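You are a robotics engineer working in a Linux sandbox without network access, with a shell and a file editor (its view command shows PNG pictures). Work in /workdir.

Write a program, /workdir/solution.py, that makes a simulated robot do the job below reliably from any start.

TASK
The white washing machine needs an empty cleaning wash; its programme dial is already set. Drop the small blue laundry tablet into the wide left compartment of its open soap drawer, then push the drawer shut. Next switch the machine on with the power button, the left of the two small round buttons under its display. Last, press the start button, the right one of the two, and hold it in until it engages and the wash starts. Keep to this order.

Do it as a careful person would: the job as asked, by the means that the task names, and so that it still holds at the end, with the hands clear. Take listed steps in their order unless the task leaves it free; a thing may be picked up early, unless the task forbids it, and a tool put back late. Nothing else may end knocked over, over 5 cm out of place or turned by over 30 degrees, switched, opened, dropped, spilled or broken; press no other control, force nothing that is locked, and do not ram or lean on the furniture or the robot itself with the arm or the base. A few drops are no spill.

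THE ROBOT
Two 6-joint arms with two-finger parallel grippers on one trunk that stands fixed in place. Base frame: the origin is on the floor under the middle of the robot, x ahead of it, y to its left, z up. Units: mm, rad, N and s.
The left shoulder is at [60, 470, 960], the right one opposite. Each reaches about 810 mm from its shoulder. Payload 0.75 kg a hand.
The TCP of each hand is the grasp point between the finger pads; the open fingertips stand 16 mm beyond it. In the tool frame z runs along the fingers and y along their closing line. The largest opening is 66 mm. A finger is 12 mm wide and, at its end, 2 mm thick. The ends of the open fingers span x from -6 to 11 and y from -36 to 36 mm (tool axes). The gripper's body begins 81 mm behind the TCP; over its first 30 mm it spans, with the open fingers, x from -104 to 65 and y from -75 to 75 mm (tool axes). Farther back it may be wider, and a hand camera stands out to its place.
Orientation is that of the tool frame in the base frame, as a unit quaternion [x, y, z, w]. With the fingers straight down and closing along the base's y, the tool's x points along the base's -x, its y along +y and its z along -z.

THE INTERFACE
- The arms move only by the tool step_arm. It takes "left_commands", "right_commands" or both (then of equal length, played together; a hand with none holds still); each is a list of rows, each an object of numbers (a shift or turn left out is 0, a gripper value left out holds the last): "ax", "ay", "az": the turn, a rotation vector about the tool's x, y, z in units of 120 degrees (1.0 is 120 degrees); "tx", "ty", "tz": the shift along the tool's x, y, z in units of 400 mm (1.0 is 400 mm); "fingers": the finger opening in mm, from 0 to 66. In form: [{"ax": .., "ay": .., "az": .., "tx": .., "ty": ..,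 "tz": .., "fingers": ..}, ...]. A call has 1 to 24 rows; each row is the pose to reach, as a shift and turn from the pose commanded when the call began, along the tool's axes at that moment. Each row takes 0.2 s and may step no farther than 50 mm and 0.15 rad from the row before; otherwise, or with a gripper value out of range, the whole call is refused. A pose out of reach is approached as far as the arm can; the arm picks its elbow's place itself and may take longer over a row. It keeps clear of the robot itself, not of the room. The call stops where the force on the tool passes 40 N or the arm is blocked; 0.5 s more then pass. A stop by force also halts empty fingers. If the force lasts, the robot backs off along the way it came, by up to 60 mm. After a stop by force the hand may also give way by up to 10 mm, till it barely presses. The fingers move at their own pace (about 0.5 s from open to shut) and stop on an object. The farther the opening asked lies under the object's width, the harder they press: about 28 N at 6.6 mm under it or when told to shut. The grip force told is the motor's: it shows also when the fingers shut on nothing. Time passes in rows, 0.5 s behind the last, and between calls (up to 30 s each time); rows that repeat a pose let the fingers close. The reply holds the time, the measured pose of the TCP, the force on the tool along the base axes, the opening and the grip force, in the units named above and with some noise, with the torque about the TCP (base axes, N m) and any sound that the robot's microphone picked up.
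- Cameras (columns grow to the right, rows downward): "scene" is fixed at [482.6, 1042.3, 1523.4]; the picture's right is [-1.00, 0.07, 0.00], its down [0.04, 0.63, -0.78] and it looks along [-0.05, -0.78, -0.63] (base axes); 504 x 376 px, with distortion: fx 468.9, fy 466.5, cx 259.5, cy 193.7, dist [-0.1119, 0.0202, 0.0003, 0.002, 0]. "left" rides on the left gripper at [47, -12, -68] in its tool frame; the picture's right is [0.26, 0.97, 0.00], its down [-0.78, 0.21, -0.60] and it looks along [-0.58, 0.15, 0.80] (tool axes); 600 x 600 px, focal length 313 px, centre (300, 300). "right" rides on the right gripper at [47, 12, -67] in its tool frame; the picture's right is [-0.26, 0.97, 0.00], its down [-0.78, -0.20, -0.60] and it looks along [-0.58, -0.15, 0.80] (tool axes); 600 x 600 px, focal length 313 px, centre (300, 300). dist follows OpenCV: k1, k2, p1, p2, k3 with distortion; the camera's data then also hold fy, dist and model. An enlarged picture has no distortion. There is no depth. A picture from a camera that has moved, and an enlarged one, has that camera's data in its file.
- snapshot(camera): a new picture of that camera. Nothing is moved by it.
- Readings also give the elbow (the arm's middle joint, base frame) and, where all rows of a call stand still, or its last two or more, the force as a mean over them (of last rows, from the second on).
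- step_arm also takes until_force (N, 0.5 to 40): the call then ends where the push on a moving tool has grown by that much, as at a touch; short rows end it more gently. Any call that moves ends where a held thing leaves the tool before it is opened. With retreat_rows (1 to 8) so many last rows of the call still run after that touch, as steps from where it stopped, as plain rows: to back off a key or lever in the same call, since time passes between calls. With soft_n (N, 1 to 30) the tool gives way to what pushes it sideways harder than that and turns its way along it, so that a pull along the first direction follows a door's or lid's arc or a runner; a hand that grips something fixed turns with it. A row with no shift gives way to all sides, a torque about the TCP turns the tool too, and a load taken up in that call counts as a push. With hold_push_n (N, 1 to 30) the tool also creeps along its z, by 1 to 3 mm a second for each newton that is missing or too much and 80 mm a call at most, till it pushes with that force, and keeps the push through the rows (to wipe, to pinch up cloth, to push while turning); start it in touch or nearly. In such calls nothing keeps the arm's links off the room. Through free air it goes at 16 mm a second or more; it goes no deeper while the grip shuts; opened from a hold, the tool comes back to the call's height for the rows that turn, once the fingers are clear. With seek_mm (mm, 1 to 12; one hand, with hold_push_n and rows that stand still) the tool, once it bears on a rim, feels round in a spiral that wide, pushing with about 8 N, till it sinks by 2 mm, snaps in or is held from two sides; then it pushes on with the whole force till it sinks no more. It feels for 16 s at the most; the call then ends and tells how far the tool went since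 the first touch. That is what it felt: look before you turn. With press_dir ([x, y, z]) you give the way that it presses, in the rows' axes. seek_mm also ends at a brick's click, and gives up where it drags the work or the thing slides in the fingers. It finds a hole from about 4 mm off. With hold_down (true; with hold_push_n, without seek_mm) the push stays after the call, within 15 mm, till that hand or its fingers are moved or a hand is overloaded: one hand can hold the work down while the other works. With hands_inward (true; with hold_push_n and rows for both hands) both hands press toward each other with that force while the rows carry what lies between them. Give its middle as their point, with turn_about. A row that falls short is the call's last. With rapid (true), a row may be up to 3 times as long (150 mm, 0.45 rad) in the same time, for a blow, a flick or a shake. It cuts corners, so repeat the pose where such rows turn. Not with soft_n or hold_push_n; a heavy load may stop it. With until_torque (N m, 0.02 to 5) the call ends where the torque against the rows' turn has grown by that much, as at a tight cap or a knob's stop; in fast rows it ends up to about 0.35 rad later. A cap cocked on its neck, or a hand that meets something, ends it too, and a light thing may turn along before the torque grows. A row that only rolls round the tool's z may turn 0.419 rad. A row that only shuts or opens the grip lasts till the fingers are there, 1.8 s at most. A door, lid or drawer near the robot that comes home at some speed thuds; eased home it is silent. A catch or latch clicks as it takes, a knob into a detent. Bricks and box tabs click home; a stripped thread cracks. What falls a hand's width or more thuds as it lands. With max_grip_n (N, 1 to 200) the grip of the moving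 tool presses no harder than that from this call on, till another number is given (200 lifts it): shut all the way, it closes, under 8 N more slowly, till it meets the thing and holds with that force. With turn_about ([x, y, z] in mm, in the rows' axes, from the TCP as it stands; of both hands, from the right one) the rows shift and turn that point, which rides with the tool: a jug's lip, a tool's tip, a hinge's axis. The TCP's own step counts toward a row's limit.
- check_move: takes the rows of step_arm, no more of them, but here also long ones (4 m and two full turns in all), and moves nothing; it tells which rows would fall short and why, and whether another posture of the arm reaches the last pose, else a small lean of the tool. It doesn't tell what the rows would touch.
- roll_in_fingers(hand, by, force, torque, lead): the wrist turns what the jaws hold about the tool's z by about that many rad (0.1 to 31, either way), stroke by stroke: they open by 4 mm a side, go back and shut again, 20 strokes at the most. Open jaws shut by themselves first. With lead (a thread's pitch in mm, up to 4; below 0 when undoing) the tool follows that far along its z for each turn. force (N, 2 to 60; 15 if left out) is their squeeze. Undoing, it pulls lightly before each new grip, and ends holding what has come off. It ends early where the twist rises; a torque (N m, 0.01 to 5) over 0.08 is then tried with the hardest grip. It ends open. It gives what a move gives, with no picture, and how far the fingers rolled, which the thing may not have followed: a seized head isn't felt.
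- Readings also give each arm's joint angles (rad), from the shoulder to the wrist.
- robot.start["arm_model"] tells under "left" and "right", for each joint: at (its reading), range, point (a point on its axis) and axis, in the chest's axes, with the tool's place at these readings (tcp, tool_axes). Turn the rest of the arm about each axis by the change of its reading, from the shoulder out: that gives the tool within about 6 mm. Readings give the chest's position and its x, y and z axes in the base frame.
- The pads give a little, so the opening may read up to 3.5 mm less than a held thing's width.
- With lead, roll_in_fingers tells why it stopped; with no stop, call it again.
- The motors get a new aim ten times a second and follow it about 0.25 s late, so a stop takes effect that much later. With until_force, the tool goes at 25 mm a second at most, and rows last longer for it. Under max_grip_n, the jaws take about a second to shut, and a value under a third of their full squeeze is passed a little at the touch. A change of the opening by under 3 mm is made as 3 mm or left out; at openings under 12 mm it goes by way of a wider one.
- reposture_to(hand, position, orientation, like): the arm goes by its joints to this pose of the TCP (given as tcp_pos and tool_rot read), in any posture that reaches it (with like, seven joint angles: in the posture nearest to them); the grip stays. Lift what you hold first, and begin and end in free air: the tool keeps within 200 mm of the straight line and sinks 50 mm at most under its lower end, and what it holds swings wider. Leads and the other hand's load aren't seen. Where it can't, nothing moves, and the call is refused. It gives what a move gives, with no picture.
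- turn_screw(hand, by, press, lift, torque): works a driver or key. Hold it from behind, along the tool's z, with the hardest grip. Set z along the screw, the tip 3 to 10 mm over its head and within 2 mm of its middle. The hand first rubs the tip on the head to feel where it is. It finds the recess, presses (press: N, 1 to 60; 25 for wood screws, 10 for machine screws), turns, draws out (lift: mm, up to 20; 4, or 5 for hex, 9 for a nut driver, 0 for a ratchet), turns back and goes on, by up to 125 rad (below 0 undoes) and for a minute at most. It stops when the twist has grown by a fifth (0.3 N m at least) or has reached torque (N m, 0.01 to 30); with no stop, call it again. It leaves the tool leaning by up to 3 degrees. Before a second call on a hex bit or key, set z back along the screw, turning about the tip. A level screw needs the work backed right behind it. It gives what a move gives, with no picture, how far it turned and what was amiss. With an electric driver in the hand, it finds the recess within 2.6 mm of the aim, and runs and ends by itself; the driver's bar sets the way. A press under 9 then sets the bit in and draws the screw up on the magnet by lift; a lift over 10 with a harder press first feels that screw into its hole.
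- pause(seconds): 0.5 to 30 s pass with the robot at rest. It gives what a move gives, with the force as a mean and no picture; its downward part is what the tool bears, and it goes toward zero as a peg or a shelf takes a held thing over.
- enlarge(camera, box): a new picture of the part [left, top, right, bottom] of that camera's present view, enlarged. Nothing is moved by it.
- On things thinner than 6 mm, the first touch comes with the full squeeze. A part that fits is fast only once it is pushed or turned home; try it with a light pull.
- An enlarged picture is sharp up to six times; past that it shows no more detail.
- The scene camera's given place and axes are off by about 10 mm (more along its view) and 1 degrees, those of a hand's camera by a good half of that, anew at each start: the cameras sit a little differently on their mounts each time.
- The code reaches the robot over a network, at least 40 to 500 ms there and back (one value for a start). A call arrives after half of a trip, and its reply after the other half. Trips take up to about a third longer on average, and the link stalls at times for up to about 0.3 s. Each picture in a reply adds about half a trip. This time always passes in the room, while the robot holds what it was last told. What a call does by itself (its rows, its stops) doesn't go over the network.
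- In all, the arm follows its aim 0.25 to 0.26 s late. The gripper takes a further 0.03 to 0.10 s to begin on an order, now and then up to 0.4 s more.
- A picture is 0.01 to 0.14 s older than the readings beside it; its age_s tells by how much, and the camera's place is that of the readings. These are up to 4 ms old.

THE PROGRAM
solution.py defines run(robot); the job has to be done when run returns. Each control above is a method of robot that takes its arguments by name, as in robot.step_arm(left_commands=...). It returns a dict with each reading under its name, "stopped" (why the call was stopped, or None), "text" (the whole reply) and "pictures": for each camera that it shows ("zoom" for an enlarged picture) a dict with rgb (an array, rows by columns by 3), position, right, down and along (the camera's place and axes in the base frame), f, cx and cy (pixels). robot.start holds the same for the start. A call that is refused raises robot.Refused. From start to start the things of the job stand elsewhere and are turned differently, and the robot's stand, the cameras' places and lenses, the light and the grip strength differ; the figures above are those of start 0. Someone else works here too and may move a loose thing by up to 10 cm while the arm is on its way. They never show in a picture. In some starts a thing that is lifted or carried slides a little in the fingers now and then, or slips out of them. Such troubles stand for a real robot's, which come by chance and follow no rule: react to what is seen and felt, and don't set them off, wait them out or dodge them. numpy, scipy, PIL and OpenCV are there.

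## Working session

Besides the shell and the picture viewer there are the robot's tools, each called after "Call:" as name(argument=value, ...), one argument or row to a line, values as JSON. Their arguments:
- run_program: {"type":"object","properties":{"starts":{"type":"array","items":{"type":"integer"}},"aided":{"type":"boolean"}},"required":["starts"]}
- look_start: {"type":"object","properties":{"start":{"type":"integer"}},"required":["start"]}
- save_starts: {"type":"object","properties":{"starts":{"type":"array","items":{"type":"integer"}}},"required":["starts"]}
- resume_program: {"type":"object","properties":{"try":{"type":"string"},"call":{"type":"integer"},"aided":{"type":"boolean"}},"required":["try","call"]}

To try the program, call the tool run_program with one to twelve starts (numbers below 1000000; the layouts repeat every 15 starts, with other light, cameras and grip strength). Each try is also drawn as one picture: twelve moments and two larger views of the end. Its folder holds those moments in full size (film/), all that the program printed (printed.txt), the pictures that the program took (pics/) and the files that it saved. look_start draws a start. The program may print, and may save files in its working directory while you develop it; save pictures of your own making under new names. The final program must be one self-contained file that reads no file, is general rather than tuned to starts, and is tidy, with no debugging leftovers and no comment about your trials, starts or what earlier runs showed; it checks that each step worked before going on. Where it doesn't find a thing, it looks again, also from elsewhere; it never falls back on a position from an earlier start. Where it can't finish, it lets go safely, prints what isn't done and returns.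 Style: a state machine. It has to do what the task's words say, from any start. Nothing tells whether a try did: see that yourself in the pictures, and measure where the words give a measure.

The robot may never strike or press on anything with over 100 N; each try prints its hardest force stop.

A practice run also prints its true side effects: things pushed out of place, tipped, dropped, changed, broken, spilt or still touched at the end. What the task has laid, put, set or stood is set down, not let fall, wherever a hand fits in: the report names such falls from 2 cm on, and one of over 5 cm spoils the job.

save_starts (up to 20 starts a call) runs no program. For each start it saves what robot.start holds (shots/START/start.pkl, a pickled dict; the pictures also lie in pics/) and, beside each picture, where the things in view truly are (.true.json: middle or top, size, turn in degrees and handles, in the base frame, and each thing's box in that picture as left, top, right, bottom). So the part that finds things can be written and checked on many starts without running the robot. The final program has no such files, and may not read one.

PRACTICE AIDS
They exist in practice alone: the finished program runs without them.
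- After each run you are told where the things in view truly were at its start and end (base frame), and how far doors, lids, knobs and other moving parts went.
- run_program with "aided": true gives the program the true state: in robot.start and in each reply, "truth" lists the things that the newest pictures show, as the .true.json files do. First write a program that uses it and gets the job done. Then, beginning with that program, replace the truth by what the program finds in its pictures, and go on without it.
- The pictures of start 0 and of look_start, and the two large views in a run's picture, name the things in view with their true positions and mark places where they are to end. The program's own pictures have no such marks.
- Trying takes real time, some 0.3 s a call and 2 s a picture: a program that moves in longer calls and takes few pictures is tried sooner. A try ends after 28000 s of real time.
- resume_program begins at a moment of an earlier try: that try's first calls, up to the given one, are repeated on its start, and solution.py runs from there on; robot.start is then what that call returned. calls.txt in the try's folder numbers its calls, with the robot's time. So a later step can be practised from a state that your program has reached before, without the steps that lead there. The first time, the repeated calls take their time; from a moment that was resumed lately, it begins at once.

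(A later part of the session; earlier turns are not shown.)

```bash
cd /workdir; cat src/b_arm.py src/c_job.py
```

```text
# ------------------------------------------------------------------ an arm

class Trouble(Exception):
    """The job cannot go on."""


class Arm:
    """One arm with its camera, moved in the washer's frame."""

    def __init__(self, robot, hand):
        self.robot, self.hand = robot, hand
        self.washer = Pose(np.zeros(3), np.eye(3))
        self.error = np.zeros(6)
        self.take(robot.start)
        picture = robot.start["pictures"][hand]
        self.given_mount = self.read.inverse() @ camera_pose(picture)
        self.mount, self.mount_fit = self.given_mount, 0.6
        self.calibrate(picture)

    def take(self, reply):
        self.reply = reply
        self.read = Pose(np.array(self.reading("tcp_pos"), float),
                         Rotation.from_quat(self.reading("tool_rot")).as_matrix())
        self.opening = self.reading("opening")
        return reply["stopped"]

    def reading(self, name):
        return self.reply[f"{self.hand}_{name}"]

    @property
    def pose(self):
        """Where the tool truly is."""
        return (self.washer.inverse() @ self.read).nudged(self.error)

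    @property
    def shoulder(self):
        return self.washer.inverse().at((60, 470 if self.hand == "left" else -470, 960)) + self.error[:3]

    def heading_to(self, place):
        ahead = place - self.shoulder
        return np.degrees(np.arctan2(ahead[1], ahead[0]))

    def step(self, shift=(0, 0, 0), spin=(0, 0, 0), fingers=None, stride=45, rest=1, **options):
        """One call: shift along the washer's axes, spin about the tool's; returns why it stopped, or None."""
        shift = self.read.axes.T @ self.washer.axes @ shift
        count = max(1, int(np.ceil(max(np.linalg.norm(shift) / stride, np.linalg.norm(spin) / 0.13))))
        whole = np.r_[shift / 400, np.divide(spin, 2 * np.pi / 3)]
        grip = {} if fingers is None else {"fingers": fingers}
        rows = [dict(zip(("tx", "ty", "tz", "ax", "ay", "az"), (whole * i / count).tolist()), **grip)
                for i in range(1, min(count, 24 - rest) + 1)]
        return self.take(self.robot.step_arm(**{self.hand + "_commands": rows + rows[-1:] * rest}, **options))

    def way_to(self, goal, headroom=0):
        """The shift and spin to a pose; being up to headroom above it counts as being level with it."""
        shift = goal.place - self.pose.place
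        shift[2] -= np.clip(shift[2], -headroom, 0)
        return shift, turn_of(self.pose.axes.T @ goal.axes)

    def move(self, goal, within=8, stride=45, fingers=None, headroom=0, tries=10):
        """Go to a pose, and correct till the readings are there; returns whether they are."""
        gain, stops = 1.0, 0
        if fingers is not None and abs(fingers - self.opening) > 4:
            self.step(*self.way_to(goal, headroom), fingers, stride, rest=2)
        for _ in range(tries):
            shift, spin = self.way_to(goal, headroom)
            if np.linalg.norm(shift) < within and np.linalg.norm(spin) < 0.05:
                return True
            before, holding = self.pose.place, self.holds
            stops += bool(self.step(shift * gain, spin, None, stride))
            if stops > 1 or holding and not self.holds:
                return False
            sticks = np.linalg.norm(self.pose.place - before) < 0.4 * np.linalg.norm(shift) < 3
            gain = 1.6 if sticks else 1.0
        return np.linalg.norm(self.way_to(goal, headroom)[0]) < 2 * within

    def reposture(self, goal, like):
        """Go to a pose by the joints, in the posture nearest to like."""
        target = self.washer @ Pose(goal.place - self.error[:3], goal.axes)
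        self.take(self.robot.reposture_to(hand=self.hand, position=target.place.tolist(), like=like,
                                          orientation=Rotation.from_matrix(target.axes).as_quat().tolist()))

    def grip(self, opening):
        self.step(fingers=opening, rest=2)

    @property
    def holds(self):
        return 22 < self.opening < 43 and self.reading("finger_force") > 5

    @property
    def push(self):
        """The force with which the tool pushes into the washer's front, with the joints' friction in it."""
        return -self.washer.axes[:, 0] @ self.reading("contact_force")

    def calibrate(self, picture):
        if self.opening > 60:
            mount, fit = calibrate_camera(picture, self.given_mount, self.opening)
            if fit > self.mount_fit:
                self.mount, self.mount_fit = mount, fit

    def snapshot(self):
        """A view from the hand's camera, posed by the corrected readings."""
        picture = self.robot.snapshot(camera=self.hand)["pictures"][self.hand]
        self.read = camera_pose(picture) @ self.given_mount.inverse()
        self.calibrate(picture)
        view = View(picture, self.pose @ self.mount)
        for side in (-1, 1):
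            view.hide((FINGER_HULL + Y * self.opening / 2) * (1, side, 1), self.mount)
        if self.holds:
            view.hide(np.array(list(product((-18, 24), (-17, 17), (-16, 26)))), self.mount)
        return view

    def look(self, slide, window, spread):
        """Take a picture and correct the readings by the washer's edges in it; returns the view and the fit."""
        view = self.snapshot()
        fit = register(view, slide, window, spread)
        if fit:
            self.error = (view.pose @ self.mount.inverse()).change_from(self.washer.inverse() @ self.read)
        return view, fit


# ------------------------------------------------------------------ the job

STEPS = ("the tablet is not in the wide compartment", "the drawer is not shut",
         "the machine is not switched on", "the wash is not started")
OPEN = 66
CARRY_Z = TOP_Z + 53
OVER_WIDE = np.array([-85.0, 226.0, CARRY_Z])
INTO_WIDE = tool_axes(-90, 0)
PAD = np.array([2.7, 0, 3])  # the point of the tool that takes the tablet's middle
TIP = np.array([0.5, -1, 16.5])  # the point of the shut fingers that pushes
PRESS_TILT = 68
PRESS_POSTURE = [0.5, 0.6, 0, 2.1, 0, -0.8, 0]


class Job:
    """The state machine: each state does one step, checks it, and returns the next state."""

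    def __init__(self, robot):
        self.robot = robot
        self.left, self.right = Arm(robot, "left"), Arm(robot, "right")
        self.slide = DRAWER_OPEN
        self.tablet = None
        self.digits = None
        self.done = 0
        self.visits = Counter()

    def run(self):
        state = self.find_washer
        try:
            while state:
                state = state()
        except (Trouble, self.robot.Refused) as trouble:
            print(f"Stopped: {trouble}. Not done: {'; '.join(STEPS[self.done:]) or 'the hands are not clear'}.")
            self.let_go()

    def attempt(self, what, most):
        """Count a try at something; returns how many there were before."""
        self.visits[what] += 1
        if self.visits[what] > most:
            raise Trouble(f"could not {what}")
        return self.visits[what] - 1

    # -------------------------------------------------------------- finding things

    def find_washer(self):
        """Locate the washer roughly: by the scene camera, or else by the left hand's from several places."""
        self.right.move(Pose(np.array([280.0, -350, 1060]), tool_axes(0, 0)), within=30)
        for left in (None, None, 500, 250, 0):
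            if left is not None:
                self.left.move(Pose(np.array([300.0, left, 1120]), tool_axes(0, 10)), within=30, fingers=OPEN)
            view = self.scene_view() if left is None else self.left.snapshot()
            washer = locate_washer(view, 10 if left is None else 36)
            if washer:
                self.left.washer = self.right.washer = washer
                self.tablet = tablet_on_top(view)
                return self.look_over
            if left is None:
                self.left.move(Pose(np.array([220.0, 560, 1150]), tool_axes(0, 0)), within=30)
        raise Trouble("could not find the washing machine")

    def scene_view(self):
        picture = self.robot.snapshot(camera="scene")["pictures"]["scene"]
        return View(picture, self.left.washer.inverse() @ camera_pose(picture))

    def look_over(self):
        """From above the drawer, tie the left hand to the washer and see how far the drawer stands out."""
        for place in ((-190, 190, 1040), (-250, 230, 1080), (-200, 120, 1090)):
            self.left.move(Pose(np.array(place, float), tool_axes(0, 0)), within=25, fingers=OPEN)
            view, fit = self.left.look(self.slide, 54, (25, 4, 10))
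            if fit:
                self.slide = fit.slide
                self.right.error[:3] = self.left.error[:3]
                seen = tablet_on_top(view)
                self.tablet = self.tablet if seen is None else seen
                return self.search if self.tablet is None else self.pick
        raise Trouble("could not make out the soap drawer")

    def search(self):
        """Look for the tablet on the washer's top: where it last was, and then from elsewhere."""
        self.attempt("find the tablet", 8)
        spots = [] if self.tablet is None else [self.tablet]
        for spot in spots + [(60, 190, TOP_Z), (60, 60, TOP_Z), (60, -70, TOP_Z)]:
            heading = self.left.heading_to(spot)
            axes = tool_axes(heading, 10)
            place = spot - turn(Z * np.radians(heading)) @ X * 210
            self.left.move(Pose(np.r_[place[:2], 1040], axes), within=20, fingers=OPEN)
            view, _ = self.left.look(self.slide, 30, (6, 3, 1))
            self.tablet = tablet_on_top(view)
            if self.tablet is not None:
                return self.pick
            if tablet_in_drawer(view, self.slide) is not None:
                return self.check_drop
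        view = self.scene_view()
        register(view, self.slide, 20, (25, 2, 0.5))
        self.tablet = tablet_on_top(view)
        return self.check_drop if self.tablet is None else self.pick

    # -------------------------------------------------------------- the tablet

    def grasp_pose(self, back):
        """The hand round the tablet, or drawn back from there; it leans as much as the reach asks for."""
        reach = np.linalg.norm((self.tablet - self.left.shoulder)[:2])
        tilt = np.clip(np.degrees(np.arcsin(np.clip((reach - 580) / 200, 0, 1))), 36, 60)
        axes = tool_axes(self.left.heading_to(self.tablet), tilt)
        return Pose(self.tablet + Z * 4 - axes @ (PAD + Z * back), axes)

    def pick(self):
        """Close in on the tablet, looking again at each stop, and grip it."""
        self.attempt("get hold of the tablet", 8)
        arm = self.left
        arm.move(self.grasp_pose(200), within=12, fingers=OPEN)
        view, _ = arm.look(self.slide, 30, (5, 3, 1))
        for back, leeway in ((110, np.inf), (45, 25), (0, 14)):
            seen = tablet_on_top(view)
            if seen is None or np.linalg.norm(seen - self.tablet) > leeway:
                self.tablet = self.tablet if seen is None else seen
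                self.draw_back(arm, 110)
                return self.search if seen is None else self.pick
            self.tablet = seen
            arrived = arm.move(self.grasp_pose(back), within=6 if back else 2.5, stride=30 if back else 15)
            view = arm.snapshot() if back else None
        if arrived:
            arm.grip(0)
            if arm.holds and arm.opening > 26:
                return self.carry
            arm.grip(OPEN)
        self.draw_back(arm, 110)
        return self.search

    def carry(self):
        """Carry the tablet along the top and out over the wide compartment alone, and stand the hand upright."""
        arm = self.left
        (x, y, _), axes = arm.pose
        inset = np.clip(x, 30, 45)
        corner = np.array([inset, OVER_WIDE[1], CARRY_Z])
        lean = tool_axes(arm.heading_to(corner), 36)
        for goal in (Pose(np.array([x, y, CARRY_Z]), axes), Pose(np.array([inset, y, CARRY_Z]), axes),
                     Pose(corner, lean), Pose(OVER_WIDE, lean), Pose(OVER_WIDE, INTO_WIDE)):
            arrived = arm.move(goal, stride=25, headroom=20)
            if not arm.holds:
                return self.lost
            if not arrived:
                raise Trouble("the way to the drawer is blocked")
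        return self.drop

    def lost(self):
        """The tablet has left the fingers: get clear of it and look where it went."""
        arm = self.left
        self.tablet = np.r_[arm.pose.place[:2], TOP_Z + TABLET_HEIGHT / 2]
        arm.move(Pose(arm.pose.place + Z * 60, arm.pose.axes), within=15, fingers=OPEN)
        return self.search if self.tablet[0] > -10 else self.check_drop

    def drop(self):
        """Line up over the wide compartment by eye, lower the tablet to just over its floor and let go."""
        arm, sure = self.left, False
        for z, window, spread in ((CARRY_Z, 28, (5, 3, 2)), (TOP_Z, 16, (4, 2, 2))):
            arm.move(Pose(np.r_[OVER_WIDE[:2], z], INTO_WIDE), within=4, stride=20)
            sure |= arm.look(self.slide, window, spread)[1] is not None
        if not sure:
            self.attempt("make out the wide compartment", 2)
            return self.drop
        for z in (TOP_Z - 12, TRAY_FLOOR_Z + 31):
            if arm.holds:
                arm.move(Pose(np.r_[OVER_WIDE[:2], z], INTO_WIDE), within=3, stride=12, tries=5)
        arm.grip(48)
        arm.move(Pose(np.r_[arm.pose.place[:2], CARRY_Z], INTO_WIDE), within=10, stride=20)
        return self.check_drop

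    def check_drop(self):
        """Look into the drawer: the tablet has to lie in the wide compartment."""
        self.attempt("see the tablet in the drawer", 4)
        for offset in ((0, 0, 5), (0, -40, 30), (-20, -80, 40)):
            self.left.move(Pose(OVER_WIDE + offset, INTO_WIDE), within=12, fingers=OPEN)
            view, fit = self.left.look(self.slide, 28, (5, 3, 4))
            self.slide = fit.slide if fit else self.slide
            seen = tablet_in_drawer(view, self.slide)
            if seen is not None and WIDE_Y[0] < seen[1] < WIDE_Y[1]:
                self.done = 1
                return self.shut_drawer
        if seen is not None:
            raise Trouble("the tablet has fallen into a narrow compartment")
        self.tablet = None
        return self.search

    # -------------------------------------------------------------- the drawer

    def shut_drawer(self):
        """Push the drawer home by its front, above the handle, with the shut fingers; then look at it."""
        force = (16, 24, 32)[self.attempt("shut the drawer", 3)]
        arm, axes = self.left, tool_axes(0, 36)
        home = np.array([PANEL.low[0], DRAWER_Y, 798]) - axes @ TIP
        for offset, window in (((-60, 0, 110), 32), ((-55, 0, 10), 16)):
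            arm.move(Pose(home - X * self.slide + offset, axes), within=8, stride=30, fingers=OPEN)
            fit = arm.look(self.slide, window, (6, 3, 3))[1]
            self.slide = fit.slide if fit else self.slide
        arm.grip(0)
        arm.move(Pose(home - X * (self.slide + 22), axes), within=4, stride=20)
        for out in np.arange(20, self.slide, 40)[::-1]:
            if arm.step(home - X * out - arm.pose.place, stride=8):
                break
        arm.step(home + X * 35 - arm.pose.place, stride=5, until_force=force)
        short = max(0, home[0] - arm.pose.place[0] - 6)
        arm.move(Pose(home + (-100 - short, 0, 30), axes), within=12, stride=25, fingers=OPEN)
        fit = arm.look(short, 16, (4, 2, 8))[1]
        self.slide = max(short, fit.slide if fit else 0)
        if self.slide > 4.5:
            return self.shut_drawer
        self.slide, self.done = 0, 2
        arm.move(Pose(arm.washer.inverse().at((290, 450, 1050)), tool_axes(0, 10)), within=30)
        return self.face_buttons

    # -------------------------------------------------------------- the buttons

    def facing(self, point, back):
        """The right hand's pose with its fingertips on this point of the washer's front, or drawn back."""
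        axes = tool_axes(self.right.heading_to(point), PRESS_TILT)
        return Pose(point - axes @ (TIP + Z * back), axes)

    def face_buttons(self):
        """Bring the right hand before the display and tie it to the washer."""
        arm, middle = self.right, (POWER + START) / 2
        arm.move(Pose(middle + (-200, -40, 190), tool_axes(arm.heading_to(middle), 10)), within=30, fingers=OPEN)
        arm.reposture(self.facing(middle + Z * 20, 140), PRESS_POSTURE)
        for offset in ((0, 0, 20), (0, 50, 50), (0, -40, 40)):
            arm.move(self.facing(middle + offset, 140), within=25)
            if arm.look(0, 54, (20, 4, 0.5))[1]:
                return self.switch_on
        raise Trouble("could not make out the display and its buttons")

    def read_display(self):
        """The glowing part of the display's digits, seen between the open fingers."""
        digits = np.array([0, np.mean(DIGITS_Y), np.mean(DIGITS_Z)])
        for offset, back in ((-12, 85), (5, 70), (20, 100)):
            self.right.move(self.facing(digits + Z * offset, back), stride=30, fingers=OPEN)
            view, fit = self.right.look(0, 20, (5, 2, 0.5))
            glow = read_digits(view) if fit else None
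            if glow is not None:
                return glow
        raise Trouble("could not read the display")

    def press(self, button, seconds, force):
        """Line up on a button by eye and push it in, keeping the tips on its middle, till it clicks or resists."""
        arm = self.right
        for back, window in ((70, 20), (35, 12)):
            arm.move(self.facing(button, back), within=4, stride=25, fingers=OPEN)
            arm.look(0, window, (4, 2, 0.5))
        arm.grip(0)
        arm.move(self.facing(button - X * 14, 0), within=2, stride=10)
        arm.step(button - X * 7 - arm.pose.at(TIP), stride=4)
        idle, since_click = arm.push, 0
        for _ in range(16):
            stopped = arm.step((button - arm.pose.at(TIP)) * (0, 1, 1) + X * 2)
            since_click += since_click > 0 or "click" in arm.reply["text"]
            if stopped or since_click > 2 or arm.push - idle > force:
                break
        if seconds:
            arm.take(self.robot.pause(seconds=seconds))
        arm.move(self.facing(button - X * 15, 30), within=12, stride=20)

    def switch_on(self):
        """Press the power button till the display is lit."""
        self.digits = self.read_display()
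        if self.digits.mean() > 0.05:
            self.done = 3
            return self.start_wash
        self.press(POWER, 0, (16, 22, 28)[self.attempt("switch the machine on", 3)])
        return self.switch_on

    def start_wash(self):
        """Hold the start button in; the wash runs once the time on the display counts down."""
        before = self.attempt("start the wash", 3)
        self.press(START, (4, 6, 8)[before], (16, 22, 28)[before])
        for _ in range(3):
            digits = self.read_display()
            if digits.mean() <= 0.05:
                self.done = 2
                return self.switch_on
            if digits_differ(self.digits, digits):
                self.done = 4
                return self.finish
            self.right.take(self.robot.pause(seconds=3))
        return self.start_wash

    def finish(self):
        self.right.move(Pose(self.right.pose.place + (-70, 0, 110), self.right.pose.axes), within=25)
        print("The tablet is in the drawer, the drawer is shut and the wash is running.")

    # -------------------------------------------------------------- getting clear

    @staticmethod
    def draw_back(arm, distance):
        arm.move(arm.pose @ Pose(-Z * distance, np.eye(3)), within=20, stride=25)

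    def let_go(self):
        """Set the tablet down on what lies below it, and draw the hands back from the washer."""
        try:
            if self.left.holds:
                self.left.step(-Z * (self.left.pose.place[2] - TRAY_FLOOR_Z), stride=8, until_force=12)
                self.left.grip(48)
            for arm in (self.left, self.right):
                if arm.pose.place[2] < CARRY_Z + 60:
                    self.draw_back(arm, 120)
        except self.robot.Refused as refusal:
            print(f"The hands could not be drawn back: {refusal}")


def run(robot):
    Job(robot).run()
```

```bash
cd /workdir; cat src/a_vision.py; cat src/z_wrap.py build.sh dev/sm.py
```

```text
"""Start an empty cleaning wash: tablet into the soap drawer, drawer shut, power on, start held in.

All work is planned in the washer's frame: x runs into the machine from its front, y to the left
from the programme dial, z up from the floor. An edge model of the washer is fitted to the pictures;
each fit tells where the hand truly is and so corrects the arm's readings.
"""
from collections import Counter, namedtuple
from itertools import product

import cv2
import numpy as np
from scipy.ndimage import map_coordinates
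from scipy.spatial.transform import Rotation

# ------------------------------------------------------------------ the things, in mm

# A box: two corners, the radius of its edges and the faces whose edges do not show.
Box = namedtuple("Box", "low high radius joined weight slides")
TOP_Z = 850.0
LID = Box((0, -303, 832), (550, 293.5, TOP_Z), 2.0, ("z-",), 1.0, False)
BODY = Box((3, -303, 25), (550, 293, 832), 0.0, ("z+", "z-", "x+"), 1.0, False)
PANEL = Box((-0.5, 79.5, 732.7), (19, 290.3, 826), 4.7, (), 1.5, True)
HANDLE = Box((-26, 125.3, 745), (-0.5, 244.7, 768.5), 0.0, ("x+",), 2.0, True)
TRAY = Box((19, 96, 738), (183, 267, 812), 0.0, ("x-", "x+", "z-", "z+"), 0.0, True)
BOXES = (LID, BODY, PANEL, HANDLE, TRAY)
TRAY_RIMS = ((97.5, 816.6), (138.2, 814.8), (181.8, 814.8), (265.5, 816.6))  # y and z; 3 mm thick
WIDE_Y, TRAY_FLOOR_Z = (184.0, 264.0), 741.0
DRAWER_Y, DRAWER_OPEN = 185.0, 180.0
DISPLAY = np.array([(-1.5, -279, 780.9), (-1.5, -130.6, 780.9), (-1.5, -130.6, 811.8), (-1.5, -279, 811.8)])
DIGITS_Y, DIGITS_Z = (-234, -174), (783, 810)
STRIP = np.array([(1.5, -298, 724), (1.5, 78, 724)])
POWER, START = np.array([-4.0, -155.0, 760.0]), np.array([-4.0, -260.0, 760.0])
BUTTON_RADIUS = 7.8
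TABLET_RADIUS, TABLET_HEIGHT = 16.0, 30.0

# One finger in the tool's frame, y counted outward from its pad: the edges that the hand's camera
# sees (from, to, outward, samples) and the corners of its hull.
FINGER_EDGES = (((-2.8, 0.2, 14.7), (-21.5, 5.2, -38.9), (-1, -0.2, 0), 24),
                ((-0.7, 0, 16.5), (6.2, 0, 16.5), (0, 0, 1), 8),
                ((8.1, 2.9, 14.6), (14.2, 14.5, -13.4), (1, 0.2, 0), 24))
FINGER_HULL = np.array([(-2.5, 0, 17), (8, 0, 17), (8, 2, 17), (-2.5, 2, 17), (-29, 6, -58), (-29, 25, -58),
                        (-22, 6, -69), (-22, 25, -69), (15, 18, -20), (18, 24, -38), (29, 5, -57),
                        (29, 25, -57), (20, 6, -69), (20, 25, -69)], float)

X, Y, Z = np.eye(3)


# ------------------------------------------------------------------ geometry

def unit(v):
    return v / np.linalg.norm(v, axis=-1, keepdims=True)


def turn(rotation_vector):
    return Rotation.from_rotvec(rotation_vector).as_matrix()


def turn_of(matrix):
    return Rotation.from_matrix(matrix).as_rotvec()


def tool_axes(heading, tilt):
    """Axes of a tool that leans from straight down by tilt toward heading (degrees)."""
    return turn(Z * np.radians(heading)) @ turn(Y * np.radians(180 - tilt))


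class Pose(namedtuple("Pose", "place axes")):
    def __matmul__(self, other):
        return Pose(self.at(other.place), self.axes @ other.axes)

    def at(self, points):
        return np.asarray(points, float) @ self.axes.T + self.place

    def inverse(self):
        return Pose(-self.place @ self.axes, self.axes.T)

    def nudged(self, change):
        return Pose(self.place + change[:3], turn(np.radians(change[3:6])) @ self.axes)

    def change_from(self, other):
        return np.r_[self.place - other.place, np.degrees(turn_of(self.axes @ other.axes.T))]


def camera_pose(picture):
    u, _, v = np.linalg.svd(np.array([picture["right"], picture["down"], picture["along"]], float).T)
    return Pose(np.array(picture["position"], float), u @ v)


# ------------------------------------------------------------------ pictures and edges

Edges = namedtuple("Edges", "points along outward weight contrast slides")


def sample(image, pixels):
    return map_coordinates(image, [pixels[..., 1], pixels[..., 0]], order=1, mode="nearest")


class View:
    """A picture without distortion, its camera's pose, and the pixels that the hand itself hides."""

    def __init__(self, picture, pose):
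        self.pose, self.focal = pose, picture["f"]
        self.centre = np.array([picture["cx"], picture["cy"]]) - 0.5
        self.rgb = np.ascontiguousarray(picture["rgb"])
        if np.any(picture.get("dist", 0)):
            wanted = np.array([[self.focal, 0, self.centre[0]], [0, self.focal, self.centre[1]], [0, 0, 1]])
            given = wanted.copy()
            given[1, 1] = picture.get("fy", self.focal)
            self.rgb = cv2.undistort(self.rgb, given, np.array(picture["dist"], float), None, wanted)
        self.grey = cv2.GaussianBlur(self.rgb.astype(np.float32).mean(2), (0, 0), 0.8)
        self.shade = np.log(self.grey + 25)
        self.blind = np.zeros(self.grey.shape, bool)

    def project(self, points, pose=None):
        pose = pose or self.pose
        local = (points - pose.place) @ pose.axes
        return local[..., :2] / np.maximum(local[..., 2:], 3) * self.focal + self.centre

    def shows(self, points, margin=6):
        """Which of these points lie inside the picture and clear of the hand."""
        pixels = self.project(points)
        limit = np.array(self.grey.shape[::-1]) - 1
        inside = ((pixels >= margin) & (pixels <= limit - margin)).all(-1)
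        index = np.clip(pixels, 0, limit).round().astype(int)
        ahead = (points - self.pose.place) @ self.pose.axes[:, 2] > 20
        return inside & ahead & ~self.blind[index[..., 1], index[..., 0]]

    def hide(self, points, pose=None):
        """Mark the hull of these points as hidden."""
        hull = cv2.convexHull(self.project(points, pose).astype(np.int32))
        mask = cv2.fillConvexPoly(np.zeros(self.blind.shape, np.uint8), hull, 1)
        self.blind |= cv2.dilate(mask, np.ones((11, 11), np.uint8)) > 0

    def trace(self, edges, pose=None):
        """Pixels of the edges, with their directions and their normals toward the darker side."""
        pixels = self.project(edges.points, pose)
        along = unit(self.project(edges.points + edges.along, pose) - pixels)
        normal = np.stack([-along[..., 1], along[..., 0]], -1)
        outward = self.project(edges.points + edges.outward, pose) - pixels
        return pixels, along, normal * np.sign((outward * normal).sum(-1, keepdims=True))

    def gradient(self, blur):
        rows, columns = np.gradient(cv2.GaussianBlur(self.shade, (0, 0), blur))
        return np.stack([columns, rows], -1) * ~self.blind[..., None]

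    def match(self, edges, reach):
        """For each edge point the step in brightness next to it: its pixel, normal and offset (or nan)."""
        pixels, along, normal = self.trace(edges)
        steps = np.arange(-reach - 1.5, reach + 1.6, 0.5)
        line = pixels[:, None] + normal[:, None] * steps[:, None]
        profile = sum(sample(self.shade, line + side * along[:, None]) for side in (-2, 0, 2)) / 3
        fall = (profile[:, :-4] - profile[:, 4:]) / 2
        before, here, after = fall[:, :-2], fall[:, 1:-1], fall[:, 2:]
        steps = steps[3:-3]
        peak = (here >= before) & (here > after) & (here > edges.contrast[:, None])
        merit = peak * np.sqrt(np.abs(here)) * np.exp(-(steps / reach) ** 2)
        best = np.arange(len(pixels)), merit.argmax(1)
        bend = np.minimum(before[best] - 2 * here[best] + after[best], -1e-9)
        offset = steps[best[1]] + np.clip((before[best] - after[best]) / bend, -1, 1) / 4
        return pixels + normal * offset[:, None], normal, np.where(peak[best], offset, np.nan)


def box_outline(box, shift, eye):
    """The edges that bound a box as seen from eye: start, end and outward direction."""
    low, high = np.add(box.low, box.radius) + shift, np.subtract(box.high, box.radius) + shift
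    for axis, sides in product(range(3), product((-1, 1), repeat=2)):
        across = (axis + 1) % 3, (axis + 2) % 3
        if any("xyz"[a] + "-+"[side > 0] in box.joined for a, side in zip(across, sides)):
            continue
        start, outward = low.copy(), np.zeros(3)
        for a, side in zip(across, sides):
            start[a], outward[a] = (high if side > 0 else low)[a], side
        facing = [(eye[a] - start[a]) * outward[a] > box.radius for a in across]
        if facing[0] != facing[1]:
            end = start.copy()
            end[axis] = high[axis]
            normal = unit(np.cross(start - eye, end - start))
            normal *= np.sign(normal @ outward)
            yield start + normal * box.radius, end + normal * box.radius, normal


def washer_lines(eye, slide):
    """The washer's edges as seen from eye: start, end, darker side, weight, least contrast, on the drawer."""
    for box in BOXES:
        if slide > 30 or box is not PANEL:
            for line in box_outline(box, -X * slide * box.slides, eye):
                yield *line, box.weight, 0.012, box.slides
    if eye[2] > TOP_Z and slide > 60:
        for (y, z), side in product(TRAY_RIMS, (-1, 1)):
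            yield (32 - slide, y + 1.5 * side, z), (-8, y + 1.5 * side, z), Y * side, 0.5, 0.012, False
    if unit(eye - POWER)[0] < -0.25:
        for i, (start, end) in enumerate(zip(DISPLAY, np.roll(DISPLAY, -1, 0))):
            yield start, end, unit(DISPLAY.mean(0) - (start + end) / 2), 8 if i % 2 else 2, 0.15, False
        yield *STRIP, Z, 1, 0.012, False
        for button, angle in product((POWER, START), np.arange(12) * np.pi / 6):
            if np.linalg.norm(eye - button) < 260:
                outward, along = turn(X * angle)[:, 1:].T
                middle = button + outward * BUTTON_RADIUS
                yield middle - along, middle + along, outward, 2, 0.012, False


def occluded(points, eye, slide):
    rays = points - eye + 1e-9
    hidden = np.zeros(len(points), bool)
    for box in BOXES:
        shift, inset = -X * slide * box.slides - eye, 1 + 0.35 * box.radius
        near, far = (box.low + shift + inset) / rays, (box.high + shift - inset) / rays
        enter, leave = np.minimum(near, far).max(1), np.maximum(near, far).min(1)
        hidden |= (0 < enter) & (enter < leave) & (enter < 1 - 4 / np.linalg.norm(rays, axis=1))
    return hidden


def washer_edges(view, slide, spacing=5, whole=False):
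    """Points on the washer's edges, about spacing pixels apart: those that the view shows, or all."""
    eye, rows = view.pose.place, []
    for start, end, outward, *traits in washer_lines(eye, slide):
        start, end = np.array(start, float), np.array(end, float)
        distance = max(80, np.linalg.norm((start + end) / 2 - eye))
        count = max(1, int(np.linalg.norm(end - start) / distance * view.focal / spacing))
        points = start + np.outer((np.arange(count) + 0.5) / count, end - start)
        rows.append(np.c_[points, np.tile(np.r_[unit(end - start), outward, traits], (count, 1))])
    rows = np.vstack(rows)
    keep = ~occluded(rows[:, :3], eye, slide) & (rows[:, 9] > 0)
    rows = rows[keep if whole else keep & view.shows(rows[:, :3])]
    return Edges(rows[:, :3], rows[:, 3:6], rows[:, 6:9], *rows[:, 9:].T)


def settle(view, edges, reach, prior, spread, slid=0.0):
    """Move the camera, and slide the drawer, till the edges lie on the steps next to them.

    spread holds how far the pose (mm, degrees) and the slide may be off; returns the change of the slide."""
    targets, normals, offsets = view.match(edges, reach)
    weights = np.r_[edges.weight * np.isfinite(offsets), np.ones(7)]
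    scale = np.repeat(spread, (3, 3, 1))

    def misfit(change):
        points = edges.points - np.outer(edges.slides, X) * (change[6] - slid)
        return np.r_[((view.project(points, prior.nudged(change)) - targets) * normals).sum(1), change / scale]

    change = np.r_[view.pose.change_from(prior), slid]
    for _ in range(5):
        errors = misfit(change)
        slopes = np.array([misfit(change + step) - errors for step in np.eye(7) * 0.01]) / 0.01
        trust = weights / (1 + np.r_[errors[:-7] / max(0.8, reach / 3), np.zeros(7)] ** 2)
        change -= np.linalg.solve(slopes * trust @ slopes.T, slopes * trust @ errors)
    view.pose = prior.nudged(change)
    return change[6]


def agreement(view, edges):
    """The weight of the edge points that the picture bears out."""
    return edges.weight[np.abs(view.match(edges, 3)[2]) < 1.5].sum()


def likely_poses(view, slide, window):
    """The camera poses near the given one under which the washer's edges meet the picture's best."""
    edges = washer_edges(view, slide, 9, whole=True)
    edges = Edges(*(column[view.shows(edges.points, -window) | view.shows(edges.points)] for column in edges))
    gradient = np.pad(view.gradient(2.5), ((1, 1), (1, 1), (0, 0)))
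    limit = np.array(gradient.shape[1::-1]) - 1
    shifts = np.array(list(product(range(-window, window + 1, 2), repeat=2)))
    full = np.maximum(edges.contrast, 0.03)
    found = []
    for roll, advance in product(np.linspace(-1, 1, 7) * window / 8, np.linspace(-1, 1, 3) * window / 2.4):
        pose = view.pose @ Pose(Z * advance, turn(Z * np.radians(roll)))
        pixels, _, normals = view.trace(edges, pose)
        index = np.clip(pixels.round().astype(int) + shifts[:, None] + 1, 0, limit)
        falls = -(gradient[index[..., 1], index[..., 0]] * normals).sum(-1)
        scores = np.clip(falls / full, -0.3, 1) @ edges.weight
        right, down = shifts[scores.argmax()] * 0.9 / view.focal
        found.append((scores.max(), pose @ Pose(np.zeros(3), turn([down, -right, 0]))))
    return [pose for _, pose in sorted(found, key=lambda item: -item[0])[:4]]


Fit = namedtuple("Fit", "support share slide pose")


def register(view, slide, window, spread):
    """Fit the washer to the view and set the view's pose; None, with the pose as it was, if it does not fit."""
    prior, fits = view.pose, []
    for view.pose in likely_poses(view, slide, window) + [prior]:
        slid = 0.0
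        for reach in (10, 6, 4, 3):
            slid = settle(view, washer_edges(view, slide + slid), reach, prior, spread, slid)
        edges = washer_edges(view, slide + slid)
        support = agreement(view, edges)
        if np.all(np.abs(view.pose.change_from(prior)) < 3 * np.repeat(spread[:2], 3)):
            fits.append(Fit(support, support / max(edges.weight.sum(), 1), slide + slid, view.pose))
    best = max(fits, key=lambda fit: fit.support, default=None)
    good = best is not None and best.support > 60 and best.share > 0.6
    view.pose = best.pose if good else prior
    return best if good else None


def locate_washer(view, window):
    """Search the floor before the robot for the washer, in a view posed in the base frame.

    Returns the washer's pose and leaves the view posed in the washer's frame, or returns None."""
    camera = view.pose
    gradient = np.pad(view.gradient(2.5), ((1, 1), (1, 1), (0, 0)))
    limit = np.array(gradient.shape[1::-1]) - 1
    candidates = []
    for yaw, left in product(np.radians(np.arange(-24, 25, 4)), range(-400, 400, 200)):
        middle = Pose(np.array([640.0, left + 100, 0]), turn(Z * yaw))
        view.pose = middle.inverse() @ camera
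        edges = washer_edges(view, DRAWER_OPEN, 12, whole=True)
        weights = edges.weight * np.where(edges.points[:, 0] < -5, 2, 1) * (edges.points[:, 2] > 700)
        shifts = np.array(list(product(range(-200, 201, 8), range(-104, 105, 8), [0])), float)
        normals = view.trace(edges)[2]
        index = np.clip(view.project(edges.points + shifts[:, None]).round() + 1, 0, limit).astype(int)
        falls = -(gradient[index[..., 1], index[..., 0]] * normals).sum(-1)
        scores = np.clip(falls / np.maximum(edges.contrast, 0.03), -0.3, 1) @ weights
        candidates.append((scores.max(), middle @ Pose(shifts[scores.argmax()], np.eye(3))))
    results = []
    for _, washer in sorted(candidates, key=lambda item: -item[0])[:4]:
        view.pose = washer.inverse() @ camera
        fit = register(view, DRAWER_OPEN, window, (20, 2, 0.5))
        if fit:
            results.append((fit, washer))
    if not results:
        return None
    fit, washer = max(results, key=lambda item: item[0].support)
    view.pose = fit.pose
    ahead = (camera @ fit.pose.inverse()).axes[:, 0]
    axes = turn(Z * np.arctan2(ahead[1], ahead[0]))
    mouth = np.array([0, DRAWER_Y, TOP_Z])
    return Pose(washer.at(mouth) - axes @ mouth, axes)


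def calibrate_camera(picture, mount, opening):
    """Where the hand's camera sits in the tool's frame, from the fingers' edges, and how well they fit."""
    rows = []
    for (start, end, outward, count), side in product(FINGER_EDGES, (-1, 1)):
        mirror = np.array([1, side, 1])
        points = (np.linspace(start, end, count) + Y * opening / 2) * mirror
        rows.append(np.c_[points, np.tile(np.r_[unit(points[-1] - points[0]), -mirror * outward], (count, 1))])
    rows = np.vstack(rows)
    ones = np.ones(len(rows))
    edges = Edges(rows[:, :3], rows[:, 3:6], rows[:, 6:], ones, ones * 0.015, ones * 0)
    view = View(picture, mount)
    linear, view.shade = view.grey / 100, np.minimum(view.shade, np.log(110))
    shifts = np.array(list(product(np.arange(-21, 21.1, 1.5), repeat=3)))
    index = np.clip(view.project(edges.points - shifts[:, None]).round(), 0, len(linear) - 1).astype(int)
    falls = -(view.gradient(3)[index[..., 1], index[..., 0]] * view.trace(edges)[2]).sum(-1)
    view.pose = Pose(mount.place + shifts[np.clip(falls, -0.02, 0.04).sum(1).argmax()], mount.axes)
    view.shade = linear
    for reach in (10, 6, 4, 3):
        settle(view, edges, reach, mount, (6, 0.3, 1))
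    return view.pose, agreement(view, edges) / len(rows)


# ------------------------------------------------------------------ the tablet

def blueness(view):
    """How much bluer each pixel is than the white of the washer."""
    rgb = cv2.GaussianBlur(view.rgb.astype(np.float32), (0, 0), 1.0)
    top = np.array(list(product(range(-150, 300, 10), range(-280, 280, 10), [TOP_Z])))
    top = top[(top[:, 0] > 5) | (top[:, 1] > 100)]
    pixels = view.project(top[view.shows(top)]).round().astype(int)
    colours = rgb[pixels[:, 1], pixels[:, 0]] + 1 if len(pixels) else np.ones((1, 3))
    colours = colours[colours[:, 0] >= np.median(colours[:, 0])]
    red, green, blue = np.moveaxis(rgb * np.median(colours[:, 2:] / colours, axis=0), -1, 0)
    return np.minimum(blue - red, 1.7 * (blue - green)) / (np.maximum(blue, 110) + 30)


def find_tablet(view, xs, ys, height):
    """The middle of the tablet-sized blue spot that stands out most within these ranges, or None."""
    blue = blueness(view)
    places = np.array(list(product(np.arange(*xs, 4.0), np.arange(*ys, 4.0), [height])))
    places = places[view.shows(places)]
    if not len(places):
        return None
    ring = np.array([turn(Z * angle)[:, 0] for angle in np.arange(16) * np.pi / 8])
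    pixels = view.project(places)[:, None]
    radii = view.focal * TABLET_RADIUS / ((places - view.pose.place) @ view.pose.axes[:, 2])
    circle = ring[:, :2] * radii[:, None, None]
    inside = sum(sample(blue, pixels + circle * scale).mean(1) for scale in (0.2, 0.5, 0.75)) / 3
    around = sample(blue, pixels + circle * 1.75)
    scores = inside - np.maximum((around.mean(1) + np.percentile(around, 80, axis=1)) / 2, 0)
    if scores.max() < 0.05:
        return None
    place, level = places[scores.argmax()], inside[scores.argmax()]
    rims = np.vstack([ring * (TABLET_RADIUS - 0.7) + Z * side * (TABLET_HEIGHT / 2 - 0.7) for side in (-1, 1)])
    middle = view.project(place)
    corners = view.project(place + rims) - middle
    outline = corners[(corners @ ring[:, :2].T).argmax(0)]
    outline = np.vstack([outline, (outline + np.roll(outline, 1, 0)) / 2])
    places = place + np.array(list(product(range(-14, 15), range(-14, 15), [0])))
    pixels = view.project(places)[:, None]
    blue = np.clip(blue, 0, 0.8 * level)
    scores = sum((sample(blue, pixels + outline * (1 - band)) - sample(blue, pixels + outline * (1 + band))).mean(1)
                 for band in (0.1, 0.2, 0.35))
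    return places[scores.argmax()]


def tablet_on_top(view):
    return find_tablet(view, (0, 300), (-290, 285), TOP_Z + TABLET_HEIGHT / 2)


def tablet_in_drawer(view, slide):
    return find_tablet(view, (30 - slide, 0), (100, 262), TRAY_FLOOR_Z + TABLET_HEIGHT / 2)


# ------------------------------------------------------------------ the display

def read_digits(view):
    """Which square millimetres of the display's digits glow; None if they are not all in view."""
    ys, zs = np.meshgrid(np.arange(*DIGITS_Y), np.arange(*DIGITS_Z))
    points = np.stack([np.full(ys.shape, DISPLAY[0, 0]), ys, zs], -1)
    if view.shows(points).mean() < 0.98:
        return None
    red, _, blue = (sample(view.rgb[..., i].astype(float), view.project(points)) for i in range(3))
    return (red > max(120, 0.75 * red.max())) & (np.mean(red - blue > 45) > 0.1)


def digits_differ(first, second):
    inner = first[2:-2, 2:-2]
    rows, columns = inner.shape
    return min(np.mean(inner != second[i:i + rows, j:j + columns]) for i, j in product(range(5), repeat=2)) > 0.06


# ---- development wrapper
import pickle as _pk
np.set_printoptions(precision=1,suppress=True,linewidth=200)
_OUT=[]
def _p(*a):_OUT.append(' '.join(map(str,a)))
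_JOB=[];_VIEWS=[]
class _Proxy:
    def __init__(s,r):s._r=r;s.start=r.start;s.Refused=r.Refused;s.n=0
    def __getattr__(s,n):
        f=getattr(s._r,n)
        def g(**k):
            s.n+=1
            try:r=f(**k)
            except s.Refused as e:
                _p('  #',s.n,n,'REFUSED',e);raise
            if n=='pause':k=dict(k,hand='right')
            if n not in('snapshot','enlarge','check_move'):
                h='left' if 'left_commands' in k or k.get('hand')=='left' else 'right'
                rows=k.get(h+'_commands',[{}]);l=rows[-1]
                extra=[x for x in r['text'].split('\n') if not x.startswith(('left_','right_','time_s','chest','left joints','right joints','truth','stops so far','stopped'))]
                _p('  #%d %s %s t=%.1f n=%d d=%.1f'%(s.n,n[:4],h[0],r['time_s'],len(rows),400*np.linalg.norm([l.get(a,0) for a in('tx','ty','tz')])),_JOB[0].left.washer.inverse().at(r[h+'_tcp_pos'])+getattr(_JOB[0],h).error[:3],'F',np.array(r[h+'_contact_force']),'op',r[h+'_opening'],r[h+'_finger_force'],(r['stopped'] or '')[:90],' '.join(extra)[:300])
            return r
        return g
_reg=register
def register(view,slide,window,spread):
    prior=view.pose;fit=_reg(view,slide,window,spread)
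    _p('  fit',None if fit is None else (round(fit.support),round(float(fit.share),2),round(float(fit.slide),1)),view.pose.change_from(prior))
    _VIEWS.append(dict(rgb=view.rgb,blind=np.packbits(view.blind),f=view.focal,c=view.centre,prior=tuple(prior),pose=tuple(view.pose),slide=slide if fit is None else fit.slide,args=(slide,window,spread),ok=fit is not None))
    return fit
def _trace(n):
    f=getattr(Job,n)
    def g(self,*a):
        _p('STATE',n,*a);return f(self,*a)
    setattr(Job,n,g)
for _n in 'find_washer look_over search pick carry lost drop check_drop shut_drawer face_buttons switch_on start_wash finish let_go press'.split():_trace(_n)
_ft=find_tablet
def find_tablet(view,xs,ys,h):
    r=_ft(view,xs,ys,h);_p('  tablet',r)
    _VIEWS.append(dict(rgb=view.rgb,blind=np.packbits(view.blind),f=view.focal,c=view.centre,pose=tuple(view.pose),slide=180,tab=r,targs=(xs,ys,h)))
    return r
_rd=read_digits
def read_digits(view):
    r=_rd(view);_p('  digits',None if r is None else round(float(r.mean()),3));_VIEWS[-1]['digits']=r;return r
_dd=digits_differ
def digits_differ(a,b):
    inner=a[2:-2,2:-2];R,C=inner.shape;_p('  differ',round(min(np.mean(inner!=b[i:i+R,j:j+C]) for i,j in product(range(5),repeat=2)),3));return _dd(a,b)
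_run=run
def run(robot):
    try:_JOB.append(Job(_Proxy(robot)));_JOB[0].run()
    finally:open('trace.txt','w').write('\n'.join(_OUT)+'\n');_pk.dump(_VIEWS,open('views.pkl','wb'))
cd /workdir; if [ "$1" = final ]; then cat src/a_vision.py src/b_arm.py src/c_job.py > solution.py; else cat src/a_vision.py src/b_arm.py src/c_job.py src/z_wrap.py $1 > solution.py; fi; python3 -c "import ast;ast.parse(open('solution.py').read())"; wc -l solution.py
import sys,glob,re
for d in sorted(glob.glob(f'/workdir/runs/{sys.argv[1]}*'),key=lambda p:int(p.split('start')[1])):
    T=open(d+'/trace.txt').read().split('\n');out=[];pos=''
    for l in T:
        if l.startswith('STATE'):
            n=l.split()[1]
            if n not in('find_washer','face_buttons','switch_on','start_wash','finish'):out.append(n.upper()[:5])
        elif l.startswith('  tablet'):out.append(re.sub(r'\s+',',',l[9:].replace('.','').strip('[] ')).rsplit(',',1)[0] if '[' in l and '865' in l else re.sub(r'\s+',' ',l[9:]))
        elif l.startswith('  fit'):
            m=re.match(r'  fit \((\d+), ([\d.]+), ([-\d.]+)\)',l)
            if len(out)>1:
                if not m:out.append('NOFIT')
                elif float(m[2])<.72:out.append('f'+m[2])
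                if m and out and 'SHUT_' in out and 'PRESS' not in out and 0<abs(float(m[3]))<50 and abs(float(m[3]))>.15:out.append('s'+m[3])
        elif l.startswith('  differ'):out.append('d'+l.split()[1])
        elif 'out of reach' in l:out.append('OOR')
        elif 'stopped' in l and 'as much as was asked' not in l:out.append('STOP('+l.split('):',1)[1][:40]+')')
        if 'heard' in l:out.append('<'+l.split('heard:')[1].strip()[:20]+'>')
    print(d.split('/')[-1],' '.join(out))
```

```bash
cd /workdir; cat runs/010_start12/trace.txt | cut -c1-260; ls runs/010_start12
```

```text
STATE find_washer
  #1 step r t=2.9 n=7 d=251.9 [ 280.8 -348.9 1058.3] F [10.6  8.1  7.5] op 66.0 0.0  
  fit (196, 0.89, 179.9) [-7.5 10.4 -2.1 -0.8 -0.5 -0. ]
  fit (194, 0.88, 179.9) [17.1 20.9 -3.3 -0.8 -0.6 -4. ]
  fit (192, 0.88, 179.8) [-32.2   9.1   3.8  -0.5  -0.4   3.9]
  fit (195, 0.88, 179.9) [14.9 -2.3 -4.2 -0.8 -0.6 -4. ]
  tablet [ 48. 121. 865.]
STATE look_over
  #3 step l t=7.0 n=6 d=213.9 [-192.5  190.5 1042. ] F [-19.   11.   -9.3] op 66.0 0.0  
  fit (364, 0.87, 180.8) [ 2.4  4.8 -1.3 -1.8 -0.4  1.2]
  tablet [ 50. 121. 865.]
STATE pick
  #5 step l t=11.3 n=8 d=129.6 [ -60.1  177.3 1024.5] F [ 4.1 -3.   4.7] op 66.0 0.0  
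  fit (157, 0.77, 180.8) [-0.1  1.2  2.7 -0.2  0.  -0. ]
  tablet [ 51. 120. 865.]
  #7 step l t=13.8 n=4 d=89.4 [-12.5 155.1 958.9] F [-18.1   9.5  -0.1] op 66.0 0.0  
  tablet [ 50. 120. 865.]
  #9 step l t=15.9 n=4 d=67.4 [ 27.6 133.1 907.8] F [-26.1  14.9  -1.9] op 66.0 0.2  
  tablet [ 49. 120. 865.]
  #11 step l t=18.0 n=4 d=43.1 [ 50.9 119.7 873.3] F [-31.7  17.9  -0.4] op 66.0 0.0  
  #12 step l t=19.8 n=3 d=0.0 [ 50.1 117.4 873.1] F [-31.4  16.4   0.5] op 30.4 32.3  
STATE carry
  #13 step l t=21.1 n=3 d=29.9 [ 47.8 118.9 883.6] F [-11.1   5.7  -6.6] op 30.4 32.9  
  #14 step l t=22.5 n=2 d=19.6 [ 49.3 116.6 893.1] F [-27.6  13.6  -4.3] op 30.4 32.7 stopped in row 2 (left hand): the force on the tool passed its limit at 40 N (the readings 
  #15 step l t=23.5 n=2 d=9.9 [ 49.3 116.7 893.2] F [ 24.4 -14.9   1.2] op 30.4 33.4  
  #16 step l t=24.6 n=2 d=9.8 [ 48.9 118.  888.6] F [-16.2   8.   -2.9] op 30.4 33.2 stopped in row 2 (left hand): the force on the tool passed its limit at 40 N (the readings 
STATE let_go
  #17 step l t=25.9 n=20 d=147.6 [ 49.1 117.3 886.8] F [ 2.9 -2.8 -0.6] op 30.4 33.2 stopped in row 2 (left hand): the force on the tool changed by as much as was asked; the c 
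  #18 step l t=27.7 n=3 d=0.0 [ 48.7 117.2 886.8] F [-21.8  11.   -3. ] op 48.4 0.1  
  #19 step l t=28.8 n=6 d=120.0 [ 37.  123.3 885.9] F [-31.6  16.9  -2.1] op 48.4 0.0 stopped in row 3 (left hand): the force on the tool passed its limit at 40 N (the readings 
  #20 step l t=30.6 n=6 d=113.1 [-14.6 151.3 959.5] F [ 24.3 -14.    1.2] op 48.4 0.1  
  #21 step l t=31.6 n=2 d=21.7 [-17.9 152.1 980.9] F [ 25.5 -13.9   2.5] op 48.4 0.1  
calls.txt
film
film.png
pics
printed.txt
solution.py
trace.txt
views.pkl
```

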